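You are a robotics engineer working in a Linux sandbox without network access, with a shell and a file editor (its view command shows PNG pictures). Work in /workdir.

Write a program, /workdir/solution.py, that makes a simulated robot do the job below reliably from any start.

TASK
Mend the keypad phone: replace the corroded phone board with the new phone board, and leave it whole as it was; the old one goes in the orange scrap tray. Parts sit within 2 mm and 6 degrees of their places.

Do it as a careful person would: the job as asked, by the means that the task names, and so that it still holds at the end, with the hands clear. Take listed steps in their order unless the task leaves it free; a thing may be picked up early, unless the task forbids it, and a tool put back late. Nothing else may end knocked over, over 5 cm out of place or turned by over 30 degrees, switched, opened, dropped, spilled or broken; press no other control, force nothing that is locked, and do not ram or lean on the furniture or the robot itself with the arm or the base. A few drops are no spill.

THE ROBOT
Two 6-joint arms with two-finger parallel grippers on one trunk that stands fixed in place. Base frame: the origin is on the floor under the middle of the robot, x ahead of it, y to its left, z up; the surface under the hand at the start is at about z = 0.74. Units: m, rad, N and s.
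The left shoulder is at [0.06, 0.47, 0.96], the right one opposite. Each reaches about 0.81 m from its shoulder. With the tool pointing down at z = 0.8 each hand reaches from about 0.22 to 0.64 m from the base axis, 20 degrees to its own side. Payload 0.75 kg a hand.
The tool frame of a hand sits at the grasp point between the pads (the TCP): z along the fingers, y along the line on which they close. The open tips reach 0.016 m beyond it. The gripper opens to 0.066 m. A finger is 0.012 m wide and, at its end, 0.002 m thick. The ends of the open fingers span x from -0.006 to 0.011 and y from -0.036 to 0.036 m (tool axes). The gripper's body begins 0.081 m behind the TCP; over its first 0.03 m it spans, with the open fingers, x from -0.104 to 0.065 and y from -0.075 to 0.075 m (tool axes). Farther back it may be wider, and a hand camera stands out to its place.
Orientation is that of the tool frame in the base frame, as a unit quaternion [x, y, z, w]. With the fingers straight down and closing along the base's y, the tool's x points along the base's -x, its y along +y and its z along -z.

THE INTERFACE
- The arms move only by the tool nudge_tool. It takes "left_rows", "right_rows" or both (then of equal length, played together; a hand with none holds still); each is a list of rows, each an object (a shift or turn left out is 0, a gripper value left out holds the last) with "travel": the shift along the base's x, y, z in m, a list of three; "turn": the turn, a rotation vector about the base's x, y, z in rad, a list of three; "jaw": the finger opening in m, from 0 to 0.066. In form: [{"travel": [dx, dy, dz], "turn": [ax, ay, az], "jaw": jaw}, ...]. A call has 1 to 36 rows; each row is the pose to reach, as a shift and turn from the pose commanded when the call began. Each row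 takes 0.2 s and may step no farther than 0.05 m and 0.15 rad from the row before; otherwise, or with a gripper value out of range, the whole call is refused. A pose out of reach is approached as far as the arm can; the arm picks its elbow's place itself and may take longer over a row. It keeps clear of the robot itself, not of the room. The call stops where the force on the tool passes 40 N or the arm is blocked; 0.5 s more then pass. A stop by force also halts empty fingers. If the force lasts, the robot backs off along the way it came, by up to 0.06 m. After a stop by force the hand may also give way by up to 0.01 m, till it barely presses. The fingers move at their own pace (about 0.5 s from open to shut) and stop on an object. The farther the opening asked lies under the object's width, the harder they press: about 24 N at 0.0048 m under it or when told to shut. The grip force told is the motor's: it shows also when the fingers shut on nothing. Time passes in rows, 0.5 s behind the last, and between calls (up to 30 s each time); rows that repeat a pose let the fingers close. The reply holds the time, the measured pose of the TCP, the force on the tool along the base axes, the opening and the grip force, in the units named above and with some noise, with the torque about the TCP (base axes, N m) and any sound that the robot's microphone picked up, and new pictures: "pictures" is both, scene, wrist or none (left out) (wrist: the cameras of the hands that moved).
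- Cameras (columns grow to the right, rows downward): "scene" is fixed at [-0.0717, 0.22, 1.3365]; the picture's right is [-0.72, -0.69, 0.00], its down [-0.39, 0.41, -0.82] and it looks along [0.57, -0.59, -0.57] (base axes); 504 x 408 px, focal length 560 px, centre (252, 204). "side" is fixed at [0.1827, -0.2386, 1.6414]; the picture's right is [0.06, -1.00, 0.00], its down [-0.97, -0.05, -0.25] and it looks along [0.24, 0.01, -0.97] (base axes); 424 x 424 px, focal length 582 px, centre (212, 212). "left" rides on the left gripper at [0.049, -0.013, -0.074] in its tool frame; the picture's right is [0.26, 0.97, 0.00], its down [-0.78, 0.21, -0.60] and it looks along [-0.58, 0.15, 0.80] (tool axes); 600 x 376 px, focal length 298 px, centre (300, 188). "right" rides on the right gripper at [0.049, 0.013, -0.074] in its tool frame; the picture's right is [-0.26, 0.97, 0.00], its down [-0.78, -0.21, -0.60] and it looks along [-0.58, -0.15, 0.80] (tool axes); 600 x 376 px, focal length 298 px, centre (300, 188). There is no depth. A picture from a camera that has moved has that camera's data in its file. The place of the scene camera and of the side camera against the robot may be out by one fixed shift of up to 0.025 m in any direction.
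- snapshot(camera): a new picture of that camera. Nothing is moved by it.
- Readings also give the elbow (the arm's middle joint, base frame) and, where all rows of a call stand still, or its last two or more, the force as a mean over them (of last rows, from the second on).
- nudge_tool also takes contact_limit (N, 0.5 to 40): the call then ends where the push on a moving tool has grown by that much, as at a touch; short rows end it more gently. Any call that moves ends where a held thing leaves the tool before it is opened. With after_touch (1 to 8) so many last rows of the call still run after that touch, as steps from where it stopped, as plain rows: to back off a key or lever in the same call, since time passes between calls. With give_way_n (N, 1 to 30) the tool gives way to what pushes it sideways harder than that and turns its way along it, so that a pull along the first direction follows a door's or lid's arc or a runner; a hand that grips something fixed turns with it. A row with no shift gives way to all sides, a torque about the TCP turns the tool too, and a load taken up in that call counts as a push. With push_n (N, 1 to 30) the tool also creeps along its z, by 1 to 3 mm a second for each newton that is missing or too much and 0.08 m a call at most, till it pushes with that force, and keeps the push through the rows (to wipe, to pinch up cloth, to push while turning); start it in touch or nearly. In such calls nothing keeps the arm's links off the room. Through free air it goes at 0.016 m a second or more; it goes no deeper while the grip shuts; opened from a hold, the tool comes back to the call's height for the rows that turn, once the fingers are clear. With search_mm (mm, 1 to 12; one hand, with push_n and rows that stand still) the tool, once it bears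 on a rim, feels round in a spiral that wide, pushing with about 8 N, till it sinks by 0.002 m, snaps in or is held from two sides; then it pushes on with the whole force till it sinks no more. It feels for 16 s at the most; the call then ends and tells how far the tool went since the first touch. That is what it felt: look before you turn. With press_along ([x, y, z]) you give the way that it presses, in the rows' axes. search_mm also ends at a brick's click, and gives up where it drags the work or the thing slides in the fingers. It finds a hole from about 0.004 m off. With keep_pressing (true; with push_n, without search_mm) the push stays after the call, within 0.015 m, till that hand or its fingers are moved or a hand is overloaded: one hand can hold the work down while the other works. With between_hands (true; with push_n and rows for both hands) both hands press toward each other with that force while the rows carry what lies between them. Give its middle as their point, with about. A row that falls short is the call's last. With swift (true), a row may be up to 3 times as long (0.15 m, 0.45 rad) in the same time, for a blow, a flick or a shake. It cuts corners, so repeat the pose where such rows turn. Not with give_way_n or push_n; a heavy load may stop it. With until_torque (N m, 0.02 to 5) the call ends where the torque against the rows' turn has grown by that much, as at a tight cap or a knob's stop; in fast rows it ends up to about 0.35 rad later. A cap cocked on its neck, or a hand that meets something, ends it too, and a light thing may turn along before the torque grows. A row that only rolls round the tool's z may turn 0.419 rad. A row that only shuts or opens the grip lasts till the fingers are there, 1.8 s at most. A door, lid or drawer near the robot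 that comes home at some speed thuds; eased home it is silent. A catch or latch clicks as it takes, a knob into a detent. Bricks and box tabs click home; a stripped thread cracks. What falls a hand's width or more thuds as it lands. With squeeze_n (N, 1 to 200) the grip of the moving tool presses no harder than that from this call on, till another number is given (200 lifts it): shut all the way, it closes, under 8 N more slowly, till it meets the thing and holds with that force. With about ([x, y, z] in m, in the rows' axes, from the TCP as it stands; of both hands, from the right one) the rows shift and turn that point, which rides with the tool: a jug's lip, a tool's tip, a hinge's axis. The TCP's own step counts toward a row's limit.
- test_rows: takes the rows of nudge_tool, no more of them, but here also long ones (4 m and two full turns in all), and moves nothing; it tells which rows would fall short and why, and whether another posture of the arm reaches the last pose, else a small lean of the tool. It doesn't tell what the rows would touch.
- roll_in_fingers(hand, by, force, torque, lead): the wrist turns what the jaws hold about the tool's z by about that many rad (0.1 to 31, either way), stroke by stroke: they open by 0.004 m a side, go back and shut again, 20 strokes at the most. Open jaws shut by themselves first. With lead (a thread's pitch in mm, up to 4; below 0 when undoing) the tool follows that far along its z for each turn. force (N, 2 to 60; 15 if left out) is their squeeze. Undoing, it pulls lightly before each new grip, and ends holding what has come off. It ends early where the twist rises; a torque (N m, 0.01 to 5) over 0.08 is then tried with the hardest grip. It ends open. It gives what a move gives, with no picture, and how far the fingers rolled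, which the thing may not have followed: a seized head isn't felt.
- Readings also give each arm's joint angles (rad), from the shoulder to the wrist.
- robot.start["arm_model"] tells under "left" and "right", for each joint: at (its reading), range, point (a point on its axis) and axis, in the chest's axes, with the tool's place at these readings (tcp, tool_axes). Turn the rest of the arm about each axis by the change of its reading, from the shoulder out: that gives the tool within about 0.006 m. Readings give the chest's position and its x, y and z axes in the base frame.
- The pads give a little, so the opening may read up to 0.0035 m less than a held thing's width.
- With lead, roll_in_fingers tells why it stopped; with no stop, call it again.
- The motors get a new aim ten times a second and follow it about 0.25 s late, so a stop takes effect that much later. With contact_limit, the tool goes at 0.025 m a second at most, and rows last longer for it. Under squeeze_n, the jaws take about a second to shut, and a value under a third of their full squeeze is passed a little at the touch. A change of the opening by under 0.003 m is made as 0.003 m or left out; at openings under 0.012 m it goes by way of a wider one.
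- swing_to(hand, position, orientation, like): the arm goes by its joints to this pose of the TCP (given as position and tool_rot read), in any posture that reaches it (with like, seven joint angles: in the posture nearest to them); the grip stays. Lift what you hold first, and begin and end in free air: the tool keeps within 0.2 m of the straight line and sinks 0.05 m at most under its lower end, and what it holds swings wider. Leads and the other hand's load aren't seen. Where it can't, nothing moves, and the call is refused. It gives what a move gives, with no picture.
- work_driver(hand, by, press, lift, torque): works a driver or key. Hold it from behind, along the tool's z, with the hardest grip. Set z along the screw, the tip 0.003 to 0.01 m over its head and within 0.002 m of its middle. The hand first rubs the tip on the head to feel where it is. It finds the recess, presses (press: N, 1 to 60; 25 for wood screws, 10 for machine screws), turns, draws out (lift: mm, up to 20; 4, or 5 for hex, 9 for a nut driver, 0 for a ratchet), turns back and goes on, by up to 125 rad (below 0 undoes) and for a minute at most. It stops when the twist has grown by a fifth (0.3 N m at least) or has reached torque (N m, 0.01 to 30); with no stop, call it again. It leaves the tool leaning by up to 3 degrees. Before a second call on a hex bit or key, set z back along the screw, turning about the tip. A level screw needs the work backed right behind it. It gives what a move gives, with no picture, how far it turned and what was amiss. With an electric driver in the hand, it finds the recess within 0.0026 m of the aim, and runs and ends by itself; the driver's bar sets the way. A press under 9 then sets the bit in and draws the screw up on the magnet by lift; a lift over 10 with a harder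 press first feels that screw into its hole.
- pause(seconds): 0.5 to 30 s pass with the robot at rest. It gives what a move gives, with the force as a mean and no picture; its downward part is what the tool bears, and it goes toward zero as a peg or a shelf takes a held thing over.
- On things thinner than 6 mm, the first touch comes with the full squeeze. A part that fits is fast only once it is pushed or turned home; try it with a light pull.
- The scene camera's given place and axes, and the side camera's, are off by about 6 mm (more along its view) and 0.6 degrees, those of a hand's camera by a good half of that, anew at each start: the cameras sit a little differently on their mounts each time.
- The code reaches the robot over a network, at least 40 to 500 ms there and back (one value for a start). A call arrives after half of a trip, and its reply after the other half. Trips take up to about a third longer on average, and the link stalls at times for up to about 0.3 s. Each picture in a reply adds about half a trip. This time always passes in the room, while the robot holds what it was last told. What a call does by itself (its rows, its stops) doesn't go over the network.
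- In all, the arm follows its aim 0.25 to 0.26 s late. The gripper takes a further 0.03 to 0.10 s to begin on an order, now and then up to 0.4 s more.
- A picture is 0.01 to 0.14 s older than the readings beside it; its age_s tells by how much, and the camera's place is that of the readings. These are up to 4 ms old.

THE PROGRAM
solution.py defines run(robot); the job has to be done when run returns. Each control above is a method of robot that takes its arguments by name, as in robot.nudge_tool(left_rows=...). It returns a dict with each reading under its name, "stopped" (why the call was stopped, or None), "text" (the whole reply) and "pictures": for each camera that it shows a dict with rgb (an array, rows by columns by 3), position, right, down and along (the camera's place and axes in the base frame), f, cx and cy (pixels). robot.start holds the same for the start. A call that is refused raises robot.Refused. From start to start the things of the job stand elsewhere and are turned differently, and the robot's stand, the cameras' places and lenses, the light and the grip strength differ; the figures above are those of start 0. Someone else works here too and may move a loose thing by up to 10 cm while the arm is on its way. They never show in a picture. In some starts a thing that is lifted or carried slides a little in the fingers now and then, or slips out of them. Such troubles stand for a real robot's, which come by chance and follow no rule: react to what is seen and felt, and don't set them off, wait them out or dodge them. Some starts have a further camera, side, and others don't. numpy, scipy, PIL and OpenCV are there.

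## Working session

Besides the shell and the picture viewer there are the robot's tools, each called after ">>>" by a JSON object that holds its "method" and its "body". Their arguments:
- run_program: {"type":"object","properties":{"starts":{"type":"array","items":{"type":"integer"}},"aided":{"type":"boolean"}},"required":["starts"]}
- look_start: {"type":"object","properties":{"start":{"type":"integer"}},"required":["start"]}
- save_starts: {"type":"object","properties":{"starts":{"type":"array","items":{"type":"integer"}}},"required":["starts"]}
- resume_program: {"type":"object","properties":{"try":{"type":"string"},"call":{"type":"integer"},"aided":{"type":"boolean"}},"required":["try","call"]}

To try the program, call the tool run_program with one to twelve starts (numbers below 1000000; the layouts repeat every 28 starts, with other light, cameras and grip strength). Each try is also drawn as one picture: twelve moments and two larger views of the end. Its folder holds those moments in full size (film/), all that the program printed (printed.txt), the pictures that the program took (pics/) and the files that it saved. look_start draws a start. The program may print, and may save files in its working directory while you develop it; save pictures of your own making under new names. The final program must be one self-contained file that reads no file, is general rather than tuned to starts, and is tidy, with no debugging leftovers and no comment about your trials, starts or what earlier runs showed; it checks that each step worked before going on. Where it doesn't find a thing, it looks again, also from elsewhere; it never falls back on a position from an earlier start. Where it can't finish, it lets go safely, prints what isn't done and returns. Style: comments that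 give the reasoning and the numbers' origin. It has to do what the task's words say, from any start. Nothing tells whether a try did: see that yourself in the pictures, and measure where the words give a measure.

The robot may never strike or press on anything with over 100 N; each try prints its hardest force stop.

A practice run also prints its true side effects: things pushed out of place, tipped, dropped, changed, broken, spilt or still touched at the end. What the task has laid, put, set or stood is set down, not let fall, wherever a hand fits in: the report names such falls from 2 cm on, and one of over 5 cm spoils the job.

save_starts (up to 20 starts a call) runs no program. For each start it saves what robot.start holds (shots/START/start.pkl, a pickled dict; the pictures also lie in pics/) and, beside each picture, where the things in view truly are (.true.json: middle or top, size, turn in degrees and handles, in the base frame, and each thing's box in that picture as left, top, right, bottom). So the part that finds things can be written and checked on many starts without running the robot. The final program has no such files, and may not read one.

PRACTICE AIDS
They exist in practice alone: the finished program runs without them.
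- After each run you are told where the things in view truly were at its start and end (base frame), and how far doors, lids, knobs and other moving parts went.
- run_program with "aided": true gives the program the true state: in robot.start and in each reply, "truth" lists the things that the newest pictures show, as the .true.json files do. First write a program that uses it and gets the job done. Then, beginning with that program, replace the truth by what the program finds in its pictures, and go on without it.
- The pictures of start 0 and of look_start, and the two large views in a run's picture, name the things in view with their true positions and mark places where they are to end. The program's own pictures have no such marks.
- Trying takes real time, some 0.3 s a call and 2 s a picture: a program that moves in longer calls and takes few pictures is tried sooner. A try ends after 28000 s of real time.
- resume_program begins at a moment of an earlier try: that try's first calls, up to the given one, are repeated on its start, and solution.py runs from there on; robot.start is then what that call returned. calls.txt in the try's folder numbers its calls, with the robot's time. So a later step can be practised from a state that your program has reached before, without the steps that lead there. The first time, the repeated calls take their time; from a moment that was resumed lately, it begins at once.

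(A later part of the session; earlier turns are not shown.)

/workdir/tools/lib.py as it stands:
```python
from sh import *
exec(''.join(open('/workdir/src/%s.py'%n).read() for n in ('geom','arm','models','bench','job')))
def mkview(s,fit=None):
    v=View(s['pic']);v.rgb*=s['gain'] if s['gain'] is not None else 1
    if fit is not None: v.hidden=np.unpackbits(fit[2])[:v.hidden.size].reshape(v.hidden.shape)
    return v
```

```bash
cd /workdir; cat src/bench.py; cat src/geom.py
```

```text
# ---------------------------------------------------------------- seeing
TABLE = 0.74  # about; the phone's holder shows its true height
# From near by, a height that is 10 mm off changes the scale by a tenth, so a search tries three (mm).
LIFTS = (0, 8, -8)


def uncovered(edges, eye, blocks):
    """The model points that none of these upright blocks hides from the eye."""
    sight = eye - edges[:, PLACE]
    keep = np.ones(len(edges), bool)
    for corners in blocks:
        low, high = corners.min(0), corners.max(0)
        for z in (low[2], high[2]):
            rise = (z - edges[:, 2]).clip(0)[:, None]
            crossing = edges[:, :2] + sight[:, :2] * rise / sight[:, 2:]
            inside = np.all((crossing > low[:2] - 0.5 * MM) & (crossing < high[:2] + 0.5 * MM), 1)
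            keep &= ~(inside & (edges[:, 2] < high[2] - 0.1 * MM))
    return edges[keep]


class Eyes:
    """Measures the things with the wrist camera.

    The readings are off by some mm and degrees, but steadily so around any one
    posture. So each thing is measured anew, against the hand, before it is used.
    """

    def __init__(self, robot):
        self.robot, self.arm = robot, Arm(robot)
        self.hand_cam = HAND_CAM
        self.gain = None
        self.view = None
        self.held, self.hand_part = None, None
        self.stray = None  # a part that has fallen or was moved, until it is put down again

    def camera(self):
        """The wrist camera's pose in the base frame."""
        return self.arm.hand() @ self.hand_cam

    def look(self):
        """A new picture, with the fingers and their load masked and the table's grey made 140."""
        self.view = view = View(self.robot.snapshot(camera="right")["pictures"]["right"])
        for side in (1, -1):
            corners = finger_corners(self.arm.width(), side)
            view.hidden |= view.outline(carry(inv(self.hand_cam), corners))
        if self.gain is None:
            self.gain = 140 / np.median(view.rgb[view.hidden == 0], axis=0)
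        view.rgb *= self.gain
        if self.held:
            self.check_hold()

    def measure_mount(self):
        """Fit the outlines of the fingers, which tell the camera's place on the hand.

        That is up to 10 mm off, and edges on the bench run close by the fingers', so the fit begins at 27 places.
        """
        bare = copy.copy(self.view)
        bare.hidden = np.zeros_like(bare.hidden)
        edges = finger_edges(self.arm.width())
        fits = [bare.fit(edges, inv(HAND_CAM) @ at_mm(*shift), spread(3, 3.5, 0.25, 0.25), (16, 10, 6, 3, 2, 2))
                for shift in itertools.product((0, -6, 6), repeat=3)]
        return max(fits, key=lambda fit: fit.hits)

    def accepts(self, thing, fit, span):
        """A wide search meets more chance likenesses, so it asks for more.

        Less is asked of a fallen part, which may be partly hidden; of the earpiece only where its place is known.
        """
        lenient = (span <= 3 * MM and not self.stray) if thing.small else thing is self.stray
        if fit.hits < 25 or fit.share < thing.least_share * (0.75 if lenient else 1):
            return False
        if span > 0.05 and (fit.share < 0.76 or fit.hits < thing.least_hits):
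            return False
        if not thing.tint or span < (0.025 if isinstance(thing, Part) else 0.01):
            return True
        points, test = thing.tint
        pixels = self.view.project(carry(fit.pose, points))
        pixels = pixels[self.view.shows(pixels)]
        return test(self.view.sample(pixels[None])[0]) if len(pixels) > 40 else not isinstance(thing, Part)

    def match(self, thing, edges, guess, doubt, span=0.0, turn=0.0):
        """The best fit of a model near a guess, or within span and turn of it, if any."""
        view, cam_guess = self.view, inv(self.camera()) @ guess
        if thing.small:
            # It does not show its tilt, and its size gives its height only to about 5 mm.
            height = 20 * MM if doubt[2] > 5 * MM else 0.05 * MM
            doubt = np.r_[doubt[:2], height, 0.1 * DEG, 0.1 * DEG, doubt[5]]
        # A far reach may catch a glint beside a small thing's edge, so that gets a short one too.
        fits = [view.fit(edges, cam_guess, doubt, reaches, thing.bloom)
                for reaches in [(6, 4, 3, 2, 2)] + [(3, 2, 2)] * thing.small]
        if span:
            cell = max(1.5 * np.linalg.norm(cam_guess[:3, 3]) / view.f, span / 130)
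            for lift in LIFTS if 10 * MM < span < 50 * MM and doubt[2] >= 3 * MM and not thing.small else (0,):
                starts = view.search(edges, cam_guess @ at_mm(z=lift), span, turn, cell, 4 + 4 * thing.small)
                fits += [view.fit(edges, start, doubt, bloom=thing.bloom) for start in starts]
        fits = [fit for fit in fits if self.accepts(thing, fit, span)]
        # A blank face's edges may be lighter or darker, so grain passes for them unless their contrast counts.
        blank = np.all(edges[:, COLOUR] == EITHER)
        return max(fits, key=lambda fit: fit.strength if blank else fit.hits * fit.share, default=None)

    def edges_of(self, thing, without=()):
        """What shows of a thing and of the parts on it; those named in without only hide."""
        eye = (inv(thing.pose) @ self.camera())[:3, 3]
        layers = [(thing, np.eye(4)), *thing.load.items()]
        blocks = [carry(spot, layer.corners) for layer, spot in layers]
        return np.vstack([uncovered(moved(layer.edges, spot), eye, blocks[k + 1:])
                          for k, (layer, spot) in enumerate(layers) if layer not in without])

    def measure(self, thing, doubt, span=0.0, turn=0.0, without=()):
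        """Update a thing's pose from the newest picture; tells whether it was seen."""
        fit = self.match(thing, self.edges_of(thing, without), thing.pose, doubt, span, turn)
        if fit:
            thing.pose = self.camera() @ fit.pose
        return fit is not None

    def level_by(self, thing):
        """What stands level shows how the hand truly leans."""
        seen = inv(self.camera()) @ thing.pose
        self.arm.correct(np.cross(thing.pose[:3, 2], (0, 0, 1)))
        thing.pose = self.camera() @ seen

    def grips(self, part):
        """The pads give by about 0.8 mm; on anything else the jaws stop farther off."""
        return -2.5 * MM < self.arm.width() - part.width < 1.2 * MM

    def check_hold(self):
        """Measure how the held part lies in the fingers, and mask it in the view."""
        part, view = self.held, self.view
        if not self.grips(part):
            raise Mishap(f"the {part.name} is not between the fingers")
        guess = self.arm.hand() @ self.hand_part
        fit = self.match(part, part.edges, guess, spread(1, 0.5, 1, 1))
        if not fit or fit.share < 0.8:
            # It may have slid. Glare costs points too, so another pose has to be clearly better.
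            other = self.match(part, part.edges, guess, spread(3, 3, 6, 3), 15 * MM, 6 * DEG)
            if other and (not fit or other.hits > 1.12 * fit.hits):
                fit = other
        if fit:
            self.hand_part = self.hand_cam @ fit.pose
        elif part.hold_number == 0:  # in the other holds the fingers may hide too much of it
            raise Mishap(f"the {part.name} is not seen in the fingers")
        part.pose, cam_part = self.arm.hand() @ self.hand_part, inv(self.hand_cam) @ self.hand_part
        mask = view.outline(carry(cam_part, part.corners), margin=2)
        for window in part.windows:
            upper, lower = (view.outline(carry(cam_part, window[k::2]), 0) for k in (0, 1))
            mask &= 1 - cv2.erode(upper & lower, np.ones((5, 5)))
        view.hidden |= mask
"""Mend the keypad phone: swap its corroded board for the new one.

The phone is a stack: back shell (clamped in a holder), board, screen, earpiece,
keypad, front cover. The right hand takes the parts off from the top down and
lays them aside, puts the old board in the scrap tray, builds the stack up again
on the new board and presses the cover home.

The parts have about 1 mm of play in their guides, while the arm's readings are
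off by several mm and degrees. So the fingers, the part and its seat are measured
together in the wrist camera's pictures, by fitting edge models to them, and the
last mm of each descent are made by feel.
"""
import copy
import functools
import itertools
import math

import cv2
import numpy as np
from scipy import ndimage, special
from scipy.spatial.transform import Rotation

MM = 0.001
DEG = math.pi / 180


# ---------------------------------------------------------------- frames
# A pose is a 4 x 4 matrix. "a_b" is frame b as seen from frame a.

def pose(shift=(0, 0, 0), turn=(0, 0, 0)):
    """The pose with this origin and this rotation vector."""
    out = np.eye(4)
    out[:3, :3] = Rotation.from_rotvec(turn).as_matrix()
    out[:3, 3] = shift
    return out


def at_mm(x=0.0, y=0.0, z=0.0, yaw=0.0):
    """A level pose with its origin given in mm."""
    return pose((x * MM, y * MM, z * MM), (0, 0, yaw))


def inv(a_b):
    out = np.eye(4)
    out[:3, :3] = a_b[:3, :3].T
    out[:3, 3] = -a_b[:3, :3].T @ a_b[:3, 3]
    return out


def carry(a_b, points):
    """Points of frame b in frame a."""
    return np.asarray(points) @ a_b[:3, :3].T + a_b[:3, 3]


def turn_of(a_b):
    return Rotation.from_matrix(a_b[:3, :3]).as_rotvec()


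def yaw_of(a_b):
    return math.atan2(a_b[1, 0], a_b[0, 0])


def six(a_b):
    """A pose as its shift and its rotation vector."""
    return np.r_[a_b[:3, 3], turn_of(a_b)]


def spread(xy, z, tilt, yaw):
    """Standard deviations of a pose in its own axes, from mm and degrees."""
    return np.array([xy * MM, xy * MM, z * MM, tilt * DEG, tilt * DEG, yaw * DEG])


# ---------------------------------------------------------------- edge models
# Colour weights: the weighted sum of r, g, b is higher inside an outline than
# outside. Differences of channels ignore shadows and glare on grey things.
RED = (1.0, -0.5, -0.5)
PURPLE = (0.3, -1.0, 0.7)
GOLD = (0.6, 0.4, -1.0)
GREEN = (-0.6, 1.0, -0.4)
BLUE = (-1.0, 0.2, 0.8)
ORANGE = (1.0, 0.0, -1.0)
LIGHT = (1 / 3, 1 / 3, 1 / 3)
DARK = (-1 / 3, -1 / 3, -1 / 3)
BLACK = (-0.3, -0.4, -0.3)  # as DARK, but of two edges close together the darker one counts
EITHER = (0.3, 0.4, 0.3)  # for bare metal, which is lighter or darker as the lamp falls

# An edge model is an array with a row for each sample point: place (3),
# outward normal (3), depth of the wall under the edge, colour weights (3),
# direction of the edge (3).
PLACE, NORMAL, WALL, COLOUR, RUN = slice(0, 3), slice(3, 6), 6, slice(7, 10), slice(10, 13)
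ONLY_FAR = -1.0  # as a wall depth: use the edge only where its wall is hidden


def edge_rows(points, normals, z, colour, wall):
    """Level edge points at height z (mm)."""
    n = len(points)
    normals = np.c_[normals, np.zeros(n)]
    return np.c_[np.asarray(points) * MM, np.full(n, z * MM), normals, np.full(n, wall * MM),
                 np.tile(colour, (n, 1)), np.cross((0, 0, 1), normals)]


def slanted(a, b, outward, colour, count):
    """An edge between two points in space (mm)."""
    a, b = np.array(a, float) * MM, np.array(b, float) * MM
    points = a + np.outer((np.arange(count) + 0.5) / count, b - a)
    rest = np.r_[outward, 0, colour, (b - a) / np.linalg.norm(b - a)]
    return np.c_[points, np.tile(rest, (count, 1))]


def line(a, b, z, colour, wall=0.0, step=1.5):
    """A level edge from a to b (mm), with the coloured side on its left."""
    a, b = np.array(a, float), np.array(b, float)
    length = np.linalg.norm(b - a)
    n = max(2, round(length / step))
    points = a + np.outer((np.arange(n) + 0.5) / n, b - a)
    normal = np.array([b[1] - a[1], a[0] - b[0]]) / length
    return edge_rows(points, np.tile(normal, (n, 1)), z, colour, wall)


def box(x0, x1, y0, y1, z, colour, wall=0.0, corner=0.7, step=1.5, sides="NRFL", hole=False):
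    """The straight sides (Near, Right, Far, Left) of a rectangle or of a hole."""
    c = corner
    ends = {"N": ((x0, y1 - c), (x0, y0 + c)), "R": ((x0 + c, y0), (x1 - c, y0)),
            "F": ((x1, y0 + c), (x1, y1 - c)), "L": ((x1 - c, y1), (x0 + c, y1))}
    order = -1 if hole else 1
    return np.vstack([line(*ends[s][::order], z, colour, wall, step) for s in sides])


def ring(x, y, radius, z, colour, wall=0.0, count=10, hole=False):
    """The outline of a disc or of a round hole."""
    angle = np.arange(count) * 2 * math.pi / count
    out = np.c_[np.cos(angle), np.sin(angle)]
    return edge_rows((x, y) + radius * out, -out if hole else out, z, colour, wall)


def moved(edges, a_b):
    """An edge model of frame b in frame a."""
    out = edges.copy()
    out[:, PLACE] = carry(a_b, edges[:, PLACE])
    for columns in (NORMAL, RUN):
        out[:, columns] = edges[:, columns] @ a_b[:3, :3].T
    return out


def outlines_from(eye, edges):
    """Where the model's colours end as seen from this point, and which points count."""
    place = edges[:, PLACE].copy()
    sight = eye - place
    facing = np.sum(sight * edges[:, NORMAL], 1) / np.linalg.norm(sight, axis=1)
    # A wall that faces the camera carries the colour down to its foot.
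    place[:, 2] -= np.where(facing > 0, np.maximum(edges[:, WALL], 0), 0)
    return place, (edges[:, WALL] >= 0) | (facing < 0.03)


# ---------------------------------------------------------------- pictures

class View:
    """One picture, and a mask of what the fingers and their load hide in it."""

    def __init__(self, picture):
        self.rgb = np.array(picture["rgb"], np.float32)
        self.f = picture["f"]
        self.centre = np.array([picture["cx"], picture["cy"]])
        self.hidden = np.zeros(self.rgb.shape[:2], np.uint8)

    def project(self, points):
        """The pixels of points that are given in the camera's frame."""
        return self.centre + self.f * points[..., :2] / np.maximum(points[..., 2:], 1e-3)

    def sample(self, pixels, image=None):
        """Values at these places; the middle of the first pixel is (0.5, 0.5)."""
        grid = (pixels - 0.5).astype(np.float32)
        return cv2.remap(self.rgb if image is None else image, grid[..., 0], grid[..., 1],
                         cv2.INTER_LINEAR, borderMode=cv2.BORDER_REPLICATE)

    def shows(self, pixels):
        """Which of these pixels lie in the picture and are not hidden."""
        rows, columns = self.hidden.shape
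        u, v = np.floor(pixels).astype(int).T
        inside = (u >= 3) & (u < columns - 3) & (v >= 3) & (v < rows - 3)
        return inside & (self.hidden[v.clip(0, rows - 1), u.clip(0, columns - 1)] == 0)

    def outline(self, points, margin=3):
        """Mask of the convex hull of points that are given in the camera's frame."""
        mask = np.zeros_like(self.hidden)
        pixels = np.round(self.project(points).clip(-4000, 4000)).astype(np.int32)
        hull = cv2.convexHull(pixels)
        cv2.fillConvexPoly(mask, hull, 1)
        if margin:
            cv2.polylines(mask, [hull], True, 1, 2 * margin)
        return mask

    def changes_since(self, earlier, count=4):
        """Lines of sight to where the picture differs most from one taken at about the same place."""
        now, then = (cv2.GaussianBlur(view.rgb, (0, 0), 0.7) for view in (self, earlier))
        shown = 1 - cv2.dilate(self.hidden, np.ones((9, 9)), borderValue=1)
        warp = np.eye(3, dtype=np.float32)
        try:
            for blur in (15, 3):
                warp = cv2.findTransformECC(now.mean(2), then.mean(2), warp, cv2.MOTION_HOMOGRAPHY,
                                            (cv2.TERM_CRITERIA_COUNT, 25, 0), shown, blur)[1]
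        except cv2.error:  # the two pictures cannot be laid over each other
            return []
        then = cv2.warpPerspective(then, warp, shown.shape[::-1], borderMode=cv2.BORDER_REPLICATE,
                                   flags=cv2.INTER_LINEAR | cv2.WARP_INVERSE_MAP)
        # The exposure differs from picture to picture, and the lamp's sheen wanders.
        then *= (cv2.GaussianBlur(now, (0, 0), 20) + 5) / (cv2.GaussianBlur(then, (0, 0), 20) + 5)
        # Only what neither grain (3 grey levels) nor a shift of a pixel explains counts.
        # It is summed over about the earpiece's size in the picture.
        near = np.ones((3, 3))
        excess = np.maximum(now - cv2.dilate(then, near), cv2.erode(then, near) - now).max(2)
        change = cv2.GaussianBlur((excess - 3).clip(0, 25) * shown, (0, 0), 5)
        sights = []
        for _ in range(count):
            peak = cv2.minMaxLoc(change)[3]
            sights.append(np.r_[(np.add(peak, 0.5) - self.centre) / self.f, 1])
            cv2.circle(change, peak, 18, 0, -1)
        return sights

    def from_above(self, cam_plane, half, cell):
        """A square of a plane as seen from above (rows along x), and where it shows."""
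        ticks = np.arange(-half, half + 1) * cell
        grid = np.stack([*np.meshgrid(ticks, ticks, indexing="ij"), np.zeros((len(ticks),) * 2)], -1)
        pixels = self.project(carry(cam_plane, grid)).clip(-9, 9999)
        blur = 0.4 * cell * self.f / np.linalg.norm(cam_plane[:3, 3])
        picture = self.sample(pixels, cv2.GaussianBlur(self.rgb, (0, 0), blur))
        return picture, self.shows(pixels.reshape(-1, 2)).reshape(grid.shape[:2])

    def search(self, edges, guess, span, turn, cell, count=4):
        """The best matches of a level model within span and turn of the guess."""
        level = np.median(edges[:, 2])
        edges = edges[::math.ceil(len(edges) / 160)]
        radius = np.linalg.norm(edges[:, :2], axis=1).max()
        reach, rim = math.ceil(span / cell), math.ceil((radius + 0.03) / cell)
        picture, shown = self.from_above(guess @ pose((0, 0, level)), reach + rim, cell)
        shown = cv2.erode(shown.astype(np.float32), np.ones((3, 3)))

        @functools.cache
        def response(colour, sector):
            """Near 1 by an edge of this colour and direction, near 0 in clutter."""
            signal = picture @ np.array(colour, np.float32)
            dx, dy = (cv2.Sobel(signal, -1, k, 1 - k, scale=-1 / 8) for k in (0, 1))
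            cos, sin = math.cos(sector * math.pi / 8), math.sin(sector * math.pi / 8)
            fall = dx * cos + dy * sin
            fall = (abs(fall) if colour == EITHER else fall) - abs(dy * cos - dx * sin)
            edge = cv2.dilate(((fall - 1) / 6).clip(0, 1) * shown, np.ones((3, 3)))
            return (cv2.blur(edge, (3, 3)) - 0.7 * cv2.blur(edge, (17, 17))) * shown

        eye = inv(guess)[:3, 3]
        size = 2 * reach + 1
        best, best_yaw = np.full((size, size), -1.0), np.zeros((size, size))
        for yaw in np.linspace(-turn, turn, 2 * math.ceil(turn * radius / cell / 2) + 1):
            turned = moved(edges, at_mm(yaw=yaw))
            place, usable = outlines_from(eye, turned)
            # Each point is carried along its line of sight into the rectified plane.
            flat = eye[:2] + (place - eye)[:, :2] * ((eye[2] - level) / (eye[2] - place[:, 2:]))
            corners = rim + np.round(flat / cell).astype(int).clip(-rim, rim)
            sectors = np.round(np.arctan2(turned[:, 4], turned[:, 3]) * 8 / math.pi) % 16
            total, seen = np.zeros((2, size, size), np.float32)
            for k in np.flatnonzero(usable):
                window = tuple(slice(c, c + size) for c in corners[k])
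                total += response(tuple(turned[k, COLOUR]), sectors[k])[window]
                seen += shown[window]
            score = total / (0.6 * seen + 0.4 * usable.sum())
            best_yaw[score > best] = yaw
            best = np.maximum(best, score)
        matches = []
        for _ in range(count):
            i, j = np.unravel_index(best.argmax(), best.shape)
            shift = ((i - reach) * cell, (j - reach) * cell, 0)
            matches.append(guess @ pose(shift, (0, 0, best_yaw[i, j])))
            best[max(i - 4, 0):i + 5, max(j - 4, 0):j + 5] = -1
        return matches

    def find_edges(self, edges, cam_thing, reach):
        """Seek each visible model point along its normal, within reach pixels.

        Gives the indices of the visible points, their places, their normals in
        the picture, the found places along these normals and the contrasts.
        """
        place, usable = outlines_from(inv(cam_thing)[:3, 3], edges)
        in_cam = carry(cam_thing, place)
        pixel = self.project(in_cam)
        index = np.flatnonzero(usable & (in_cam[:, 2] > 0.02) & self.shows(pixel))
        place, pixel, normal3 = place[index], pixel[index], edges[index, NORMAL]
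        if len(index) == 0:
            return index, place, pixel, np.zeros(0), np.zeros(0)
        tangent = self.project(carry(cam_thing, place + 1e-4 * edges[index, RUN])) - pixel
        tangent /= np.linalg.norm(tangent, axis=1, keepdims=True)
        normal = tangent[:, ::-1] * (1, -1)
        outward = self.project(carry(cam_thing, place + 1e-4 * normal3)) - pixel
        normal *= np.sign(np.sum(normal * outward, 1, keepdims=True))
        steps = np.arange(-reach - 3, reach + 3.01, 0.5)
        lines = pixel[:, None] + steps[:, None] * normal[:, None]
        rgb = sum(self.sample(lines + k * tangent[:, None]) for k in (-1, 0, 1)) / 3
        signal = np.einsum("nsc,nc->ns", rgb, edges[index, COLOUR])
        black = np.all(edges[index, COLOUR] == BLACK, 1)
        signal[black] = -80 * np.log(10 - signal[black])
        # The fall of the signal per pixel, smoothed over about the lens's blur.
        fall = -2 * ndimage.gaussian_filter1d(signal, 1.4, axis=1, order=1, mode="nearest")
        either = np.all(edges[index, COLOUR] == EITHER, 1)
        fall[either] = abs(fall[either])
        peak = (fall[:, 1:-1] >= fall[:, :-2]) & (fall[:, 1:-1] > fall[:, 2:])
        near = np.exp(-0.5 * (steps[1:-1] / (0.7 * reach)) ** 2) * (abs(steps[1:-1]) <= reach)
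        merit = np.sqrt(fall[:, 1:-1].clip(0)) * peak * near
        best = merit.argmax(1) + 1
        rows = np.arange(len(index))
        before, top, after = (fall[rows, best + k] for k in (-1, 0, 1))
        bend = np.minimum(before - 2 * top + after, -1e-6)
        offset = steps[best] + 0.25 * ((before - after) / bend).clip(-1, 1)
        contrast = np.where(merit.max(1) > 0, top, 0)
        return index, place, normal, np.sum(normal * pixel, 1) + offset, contrast

    def fit(self, edges, guess, doubt, reaches=(8, 5, 3, 2, 2), bloom=1e-3):
        """Fit a model's pose in the camera's frame; guess and doubt are the prior.

        bloom is how far (pixels) glare may have moved all edges in or out alike.
        """
        cam_thing, swell = guess, 0.0
        prior = np.diag(1 / np.r_[doubt, bloom] ** 2)
        for reach in reaches:
            index, place, normal, found, contrast = self.find_edges(edges, cam_thing, reach)
            if len(index) < 8:
                return Fit(cam_thing, [], len(index))
            # Grain gives falls of up to about 1.5 grey levels per pixel.
            trust = ((contrast - 1.5) / 4).clip(0, 1)
            for scale in np.geomspace(reach, max(0.5 + bloom, reach / 5), 4):
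                in_cam = carry(cam_thing, place)
                miss = found - np.sum(normal * self.project(in_cam), 1) - swell
                push = self.f / in_cam[:, 2:] * np.c_[
                    normal, -np.sum(normal * in_cam[:, :2], 1) / in_cam[:, 2]]
                push = push @ cam_thing[:3, :3]
                jacobian = np.c_[push, np.cross(place, push), np.ones(len(push))]
                # Neighbouring points err alike, so each counts as good to 1 pixel.
                weight = trust / (1 + (miss / scale) ** 2) ** 2
                information = jacobian.T @ (weight[:, None] * jacobian) + prior
                pull = jacobian.T @ (weight * miss) - prior @ np.r_[six(inv(guess) @ cam_thing), swell]
                step = np.linalg.solve(information, pull)
                cam_thing, swell = cam_thing @ pose(step[:3], step[3:6]), swell + step[6]
        return Fit(cam_thing, contrast[(abs(miss) < 1 + bloom) & (trust > 0.3)], len(index))


class Fit:
    """A fitted pose, how many of the visible model points agree with it, and how clearly they show."""

    def __init__(self, cam_thing, contrasts, visible):
        self.pose, self.hits = cam_thing, len(contrasts)
        self.share = self.hits / max(visible, 1)
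        self.strength = self.share * np.sqrt(contrasts).sum()
```

```bash
cd /workdir; grep -n "^  #" runs/070_start184/out.txt | head -44 | cut -c1-170; cat tools/ov.py
```

```text
3:  #0 c3 measure<scan_for<calibrate phone 290 0.91  d [43.5 -102.5 2.3|-2.2 -2.8 -1.2] hand [-126.0 92.6 195.0|2.1 3.2 1.2] sd [ 0.4s
6:  #1 c5 measure<scan_for<calibrate phone 47 0.65 BAD d [48.4 90.1 -2.0|-2.5 -1.0 -8.4] hand [-119.9 -117.8 197.7|3.0 0.1 8.4] sd [ 0.4s
9:  #2 c7 measure<scan_for<calibrate phone 78 0.77  d [32.1 -148.4 -1.3|0.2 -4.7 2.2] hand [-99.6 153.3 209.4|-1.0 5.8 -2.0] sd [ 0.5s
12:  #3 c9 measure<scan_for<calibrate phone 149 0.32 BAD d [23.9 43.9 12.4|0.8 3.6 -0.9] hand [-124.5 -42.9 188.2|3.7 -6.7 0.1] sd [ 0.5s
15:  #4 c11 measure<scan_for<calibrate phone 540 0.92  d [21.1 1.0 9.9|2.4 4.3 -1.2] hand [-86.4 5.4 191.7|-4.5 -2.2 2.2] sd [ 0.5s
17:  #4 c11 measure<scan_for<survey phone 517 0.92  d [35.5 4.9 0.2|0.0 0.2 6.9] hand [-86.9 5.6 191.2|-4.6 -2.4 2.2] sd [ 0.5s
18:  #4 c11 measure<scan_for<survey new board 166 0.99  d [-46.7 95.3 -1.5|-0.7 -0.6 6.5] hand [-12.7 -96.4 179.6|-3.8 -1.6 2.5] sd [ 0.4s
19:  #4 c11 measure<scan_for<survey grey rest 201 0.74 BAD d [31.2 -101.3 1.2|-0.0 0.3 6.8] hand [-70.3 110.1 190.2|-4.5 -2.5 2.2] sd [ 0.4s
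20:  #4 c11 measure<scan_for<survey green rest 124 0.46 BAD d [31.5 -101.8 0.2|-0.3 0.2 6.8] hand [-70.0 109.8 191.9|-4.2 -2.3 2.2] sd [ 0.4s
21:  #4 c11 measure<scan_for<survey scrap tray 110 0.44 BAD d [41.9 -5.9 -0.7|-0.2 0.1 6.8] hand [-91.3 16.2 192.3|-4.3 -2.2 2.2] sd [ 0.2s
23:  #5 c13 measure<scan_for<survey grey rest 93 0.34 BAD d [45.0 18.2 -0.1|-0.2 1.5 6.4] hand [-142.8 -3.1 187.8|-1.0 -0.4 -6.6] sd [ 0.3s
24:  #5 c13 measure<scan_for<survey green rest 42 0.28 BAD d [-120.0 -49.1 -1.3|-0.5 -0.2 2.1] hand [30.7 46.4 192.8|-0.8 1.2 -2.3] sd [ 0.3s
25:  #5 c13 measure<scan_for<survey scrap tray 174 1.00  d [29.4 63.1 -2.9|-0.6 0.9 6.3] hand [-130.7 -51.3 191.5|-0.6 0.1 -6.6] sd [ 0.2s
27:  #6 c15 measure<scan_for<survey grey rest 190 0.97  d [7.2 81.3 0.4|-0.3 1.0 6.9] hand [-106.3 -70.2 189.3|2.1 -1.8 -7.2] sd [ 0.2s
28:  #6 c15 measure<scan_for<survey green rest 261 0.97  d [17.6 7.1 -3.0|-0.1 0.2 6.9] hand [-105.1 5.0 194.3|1.9 -1.0 -7.3] sd [ 0.3s
33:  #7 c19 measure<spot<follow phone 412 0.87  d [-1.1 -9.3 0.5|0.1 0.8 0.2] hand [-2.1 8.5 67.2|-0.4 -0.2 -0.1] sd [ 0.5s
34:  #7 c19 measure<locate<remove front cover 207 1.00  d [-0.2 0.0 0.0|-0.0 0.1 -0.1] hand [-2.0 8.4 27.7|-0.4 -0.2 0.1] sd [ 0.1s
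36:  #8 c21 measure<sight<grip phone 356 0.89  d [-0.5 -0.1 -0.3|-0.1 -0.1 0.1] hand [0.1 0.9 52.1|-0.1 0.1 -0.1] sd [ 0.0s
37:  #8 c21 measure<spot<follow front cover 185 1.00  d [0.1 0.0 0.0|0.0 -0.1 0.1] hand [0.2 0.9 12.6|-0.0 0.1 -0.0] sd [ 0.1s
41:  #9 c37 measure<sight<close_on phone 343 0.87  d [-0.2 -0.0 -0.1|0.1 -0.1 0.1] hand [0.5 0.5 40.2|-0.0 -0.1 -0.2] sd [ 0.0s
42:  #9 c37 measure<spot<follow front cover 186 1.00  d [-0.0 -0.0 -0.0|0.0 -0.0 0.0] hand [0.6 0.5 0.7|-0.0 -0.1 -0.2] sd [ 0.0s
44:  #10 c51 measure<sight<close_on phone 346 0.87  d [0.1 -0.0 0.1|-0.0 -0.0 -0.1] hand [0.4 0.3 40.1|-0.1 -0.1 0.2] sd [ 0.0s
45:  #10 c51 measure<spot<follow front cover 186 1.00  d [-0.0 0.0 0.0|0.0 0.0 -0.0] hand [0.5 0.2 0.5|-0.1 -0.1 0.3] sd [ 0.0s
47:  #11 c57 measure<sight<close_on phone 352 0.88  d [0.0 -0.1 -0.2|0.0 -0.0 -0.0] hand [-0.1 0.0 39.6|-0.1 -0.1 0.3] sd [ 0.0s
48:  #11 c57 measure<spot<follow front cover 187 1.00  d [0.0 0.0 -0.0|0.0 -0.0 0.0] hand [0.1 -0.0 0.1|-0.2 -0.0 0.3] sd [ 0.0s
53:  #12 c61 check_hold<look<remove front cover 159 1.00  d [0.1 -0.0 -0.0|-0.1 0.3 -0.0] hand [-0.0 -0.0 0.1|-0.1 -0.2 0.4] sd [ 0.0s
56:  #13 c64 check_hold<look<visit front cover 156 0.96  d [-0.1 0.0 -0.1|-0.0 -0.1 0.1] hand [0.1 -0.0 0.2|-0.1 -0.1 0.4] sd [ 0.0s
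57:  #13 c64 measure<spot<follow green rest 113 0.90  d [7.2 -9.1 -0.6|0.9 0.7 0.5] hand [-18.0 9.0 57.3|-0.4 -1.1 -0.1] sd [ 0.6s
66:  #14 c76 measure<lay_aside<remove front cover 186 1.00  d [0.5 0.1 -0.8|0.4 -1.2 -0.0] hand [-0.5 0.4 13.8|-0.3 1.2 0.5] sd [ 0.2s
71:  #15 c80 measure<spot<follow phone 743 0.89  d [-0.6 3.3 0.2|-0.0 0.4 -0.1] hand [-27.6 -1.3 70.7|-0.3 0.5 0.1] sd [ 1.0s
72:  #15 c80 measure<locate<remove keypad 286 0.97  d [-0.0 0.0 0.0|0.0 0.1 0.0] hand [1.4 -1.3 27.8|-0.3 0.4 0.1] sd [ 0.2s
74:  #16 c82 measure<sight<grip phone 659 0.88  d [-0.1 0.2 0.2|-0.1 -0.0 0.1] hand [-27.8 -2.5 53.5|0.1 -0.1 0.0] sd [ 0.1s
75:  #16 c82 measure<spot<follow keypad 282 0.98  d [-0.0 -0.0 0.0|0.1 0.1 -0.1] hand [1.2 -2.5 10.5|-0.1 -0.3 0.1] sd [ 0.2s
79:  #17 c92 measure<sight<close_on phone 650 0.89  d [-0.1 0.3 -0.2|-0.0 0.1 0.1] hand [-29.2 -0.4 43.3|0.5 -0.4 -0.2] sd [ 0.0s
80:  #17 c92 measure<spot<follow keypad 288 0.99  d [-0.0 0.0 0.0|0.1 0.0 0.0] hand [-0.1 -0.4 0.3|0.3 -0.6 -0.2] sd [ 0.0s
84:  #18 c96 check_hold<look<remove keypad 236 0.97  d [0.1 0.2 0.1|0.1 0.1 -0.0] hand [-0.3 0.0 0.4|0.4 -0.7 -0.0] sd [ 0.0s
87:  #19 c99 check_hold<look<visit keypad 236 0.97  d [0.0 -0.0 -0.0|-0.0 -0.1 0.0] hand [-0.4 0.0 0.5|0.4 -0.6 -0.0] sd [ 0.0s
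88:  #19 c99 measure<spot<follow grey rest 155 0.95  d [11.7 -2.2 0.1|0.5 0.6 0.6] hand [-63.5 2.3 57.1|-0.2 -0.7 -0.6] sd [ 0.5s
97:  #20 c110 measure<lay_aside<remove keypad 280 0.95  d [0.2 -0.2 0.1|1.0 -0.5 0.0] hand [-1.5 -0.1 11.0|-0.7 0.1 0.1] sd [ 0.2s
105:  #22 c120 measure<spot<follow phone 604 0.93  d [2.2 -10.8 0.4|-0.6 -0.0 -0.6] hand [51.0 10.9 71.3|0.9 -0.0 0.4] sd [ 0.9s
106:  #22 c120 measure<locate<remove earpiece 48 1.00  d [0.0 -0.1 -0.0|0.0 -0.0 0.0] hand [0.3 11.0 29.5|0.9 -0.0 0.4] sd [ 0.2s
108:  #23 c122 measure<sight<grip phone 325 0.85  d [-1.0 -0.1 0.2|-0.1 -0.1 0.1] hand [52.1 -0.8 48.7|0.0 -0.2 0.0] sd [ 0.0s
109:  #23 c122 measure<spot<follow earpiece 48 1.00  d [-0.2 0.1 -0.0|0.0 -0.0 0.1] hand [1.6 -0.8 6.9|0.0 -0.2 -0.1] sd [ 0.2s
113:  #24 c127 measure<sight<close_on phone 303 0.89  d [-0.3 -0.0 0.2|0.0 0.0 0.0] hand [50.6 -0.2 41.3|0.2 -0.4 0.2] sd [ 0.0s
"python3 tools/ov.py RUN cols scale idx... : pictures with the fitted models"
from lib import *
S=load(sys.argv[1]);sc=float(sys.argv[3]);ims=[]
for i in sys.argv[4:]:
    s=S[int(i)];v=mkview(s);v.rgb=v.rgb.clip(0,255)
    items=[]
    im=cv2.resize((255*(v.rgb/255)**.8).astype(np.uint8),None,fx=sc,fy=sc,interpolation=cv2.INTER_CUBIC if sc>1 else cv2.INTER_AREA)
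    for f in s['fits']:
        v=mkview(s,f);idx,pl,n,fo,c=v.find_edges(f[0].astype(float),f[1],2)
        if len(idx)==0: continue
        px=v.project(carry(f[1],pl));m=fo-np.sum(n*px,1)
        for p,mm,cc in zip(px,m,c): cv2.circle(im,(int(p[0]*sc),int(p[1]*sc)),1,(0,255,0) if abs(mm)<1 and cc>2.7 else (255,0,255),-1)
    cv2.putText(im,'%s %s'%(i,s['tag']),(3,14),0,.5,(255,255,0));ims.append(im)
save('/workdir/view/a.png',tile(ims,int(sys.argv[2])))
```

```bash
cd /workdir; grep -n "^  #" runs/070_start184/out.txt | sed -n '60,85p' | cut -c1-170; cd tools; python3 ov.py 070_start184 1 2 43 44
```

```text
168:  #33 c184 measure<locate<remove old board 140 0.99  d [-0.0 -0.1 0.0|-0.0 0.1 0.1] hand [-0.4 -1.6 33.4|-0.2 0.8 0.4] sd [ 0.1s
170:  #34 c186 measure<sight<grip phone 324 0.94  d [0.8 0.3 0.4|-0.2 0.0 0.1] hand [-4.5 -1.2 44.1|0.2 0.2 0.0] sd [ 0.0s
171:  #34 c186 measure<spot<follow old board 139 0.97  d [-0.1 0.0 -0.3|-0.0 0.1 0.1] hand [0.1 -1.1 7.8|0.2 0.0 -0.2] sd [ 0.2s
175:  #35 c203 measure<sight<close_on phone 308 0.92  d [-0.3 0.3 -0.4|0.1 -0.1 0.1] hand [-4.7 -0.6 36.0|0.3 -0.6 0.2] sd [ 0.0s
176:  #35 c203 measure<spot<follow old board 138 0.96  d [-0.0 -0.0 -0.0|0.0 -0.0 0.0] hand [-0.0 -0.5 -0.2|0.4 -0.8 -0.0] sd [ 0.0s
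180:  #36 c207 check_hold<look<remove old board 108 0.87  d [-0.2 -0.4 -0.1|-0.2 0.2 0.0] hand [0.6 0.1 0.1|0.5 -1.0 -0.1] sd [ 0.0s
183:  #37 c210 check_hold<look<visit old board 118 0.95  d [0.1 0.3 0.2|0.7 0.2 -0.2] hand [0.5 -0.2 -0.1|-0.2 -1.2 0.1] sd [ 0.0s
184:  #37 c210 measure<spot<follow scrap tray 94 1.00  d [-0.2 -14.9 -1.4|-0.2 0.3 -0.1] hand [24.0 -38.5 60.1|2.3 -3.0 0.2] sd [ 0.4s
195:  #38 c224 measure<lay_aside<remove old board 143 0.99  d [-1.4 -2.1 0.0|-0.3 1.6 0.2] hand [0.8 0.4 64.6|0.7 -3.8 -0.0] sd [ 0.1s
196:  #38 c224 measure<spot<in_tray scrap tray 144 1.00  d [1.9 0.1 -0.4|0.1 -0.2 1.4] hand [-6.0 -2.6 70.2|1.7 -3.7 -1.4] sd [ 0.2s
200:  #39 c227 measure<spot<follow phone 274 0.98  d [0.4 -5.7 0.2|-0.2 0.4 -0.2] hand [41.9 5.3 68.5|0.7 -1.2 0.2] sd [ 0.5s
201:  #39 c227 measure<inspect<fit phone 272 0.97  d [0.0 -0.0 0.0|-0.0 -0.0 0.0] hand [41.9 5.3 68.5|0.8 -1.2 0.2] sd [ 0.0s
203:  #40 c229 measure<study_pins<fit phone 65 0.31 BAD d [-0.7 0.7 0.7|0.0 -0.0 -0.0] hand [-5.5 -2.1 45.6|-0.6 -0.0 0.1] sd [ 0.0s
209:  #41 c235 measure<spot<follow phone 286 0.97  d [-0.8 -0.4 0.3|-0.1 -0.0 -0.2] hand [41.1 -2.1 70.2|0.1 -0.0 -0.0] sd [ 0.5s
210:  #41 c235 measure<inspect<fit phone 277 0.97  d [0.2 -0.0 0.1|-0.0 0.1 0.0] hand [40.8 -2.1 70.1|0.1 -0.1 -0.1] sd [ 0.0s
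212:  #42 c237 measure<study_pins<fit phone 57 0.27 BAD d [0.1 0.9 0.2|0.0 -0.0 0.1] hand [-5.1 -0.4 46.4|-0.4 0.3 0.3] sd [ 0.0s
218:  #43 c243 measure<spot<follow phone 286 0.97  d [0.1 0.3 -0.3|0.1 -0.1 0.0] hand [39.8 -1.2 72.3|0.2 -0.1 -0.1] sd [ 0.4s
219:  #43 c243 measure<inspect<fit phone 286 0.97  d [-0.0 0.0 -0.0|0.0 -0.0 -0.0] hand [39.8 -1.2 72.3|0.2 -0.1 -0.1] sd [ 0.0s
221:  #44 c245 measure<study_pins<fit phone 58 0.28 BAD d [0.1 0.9 0.3|0.0 0.0 0.2] hand [-5.7 -0.9 46.6|0.0 0.1 0.1] sd [ 0.0s
227:  #45 c251 measure<spot<follow phone 282 0.98  d [-0.1 -0.4 -0.0|-0.1 0.0 0.0] hand [40.3 -0.6 70.8|0.2 -0.1 0.0] sd [ 0.4s
228:  #45 c251 measure<inspect<fit phone 282 0.98  d [0.0 -0.0 0.0|-0.0 0.0 0.0] hand [40.3 -0.6 70.8|0.2 -0.1 0.0] sd [ 0.0s
230:  #46 c253 measure<study_pins<fit phone 61 0.29 BAD d [0.1 1.1 0.2|0.0 0.1 0.3] hand [-4.4 0.6 47.0|0.2 -0.2 -0.3] sd [ 0.0s
236:  #47 c259 measure<spot<follow phone 288 0.98  d [-0.3 0.2 0.2|0.1 0.1 0.1] hand [40.0 -2.4 70.8|0.0 -0.1 -0.1] sd [ 0.3s
237:  #47 c259 measure<inspect<fit phone 288 0.98  d [-0.0 0.0 0.0|0.0 0.0 0.0] hand [40.0 -2.4 70.8|0.0 -0.1 -0.1] sd [ 0.0s
239:  #48 c261 measure<study_pins<fit phone 67 0.31 BAD d [0.1 1.1 -0.5|0.0 0.0 0.1] hand [-5.2 -0.0 45.9|-0.3 -0.0 0.1] sd [ 0.0s
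245:  #49 c267 measure<spot<follow phone 273 0.97  d [0.6 -0.1 -0.3|0.0 -0.1 -0.1] hand [40.8 -0.8 70.8|-0.0 0.1 -0.2] sd [ 0.4s
```

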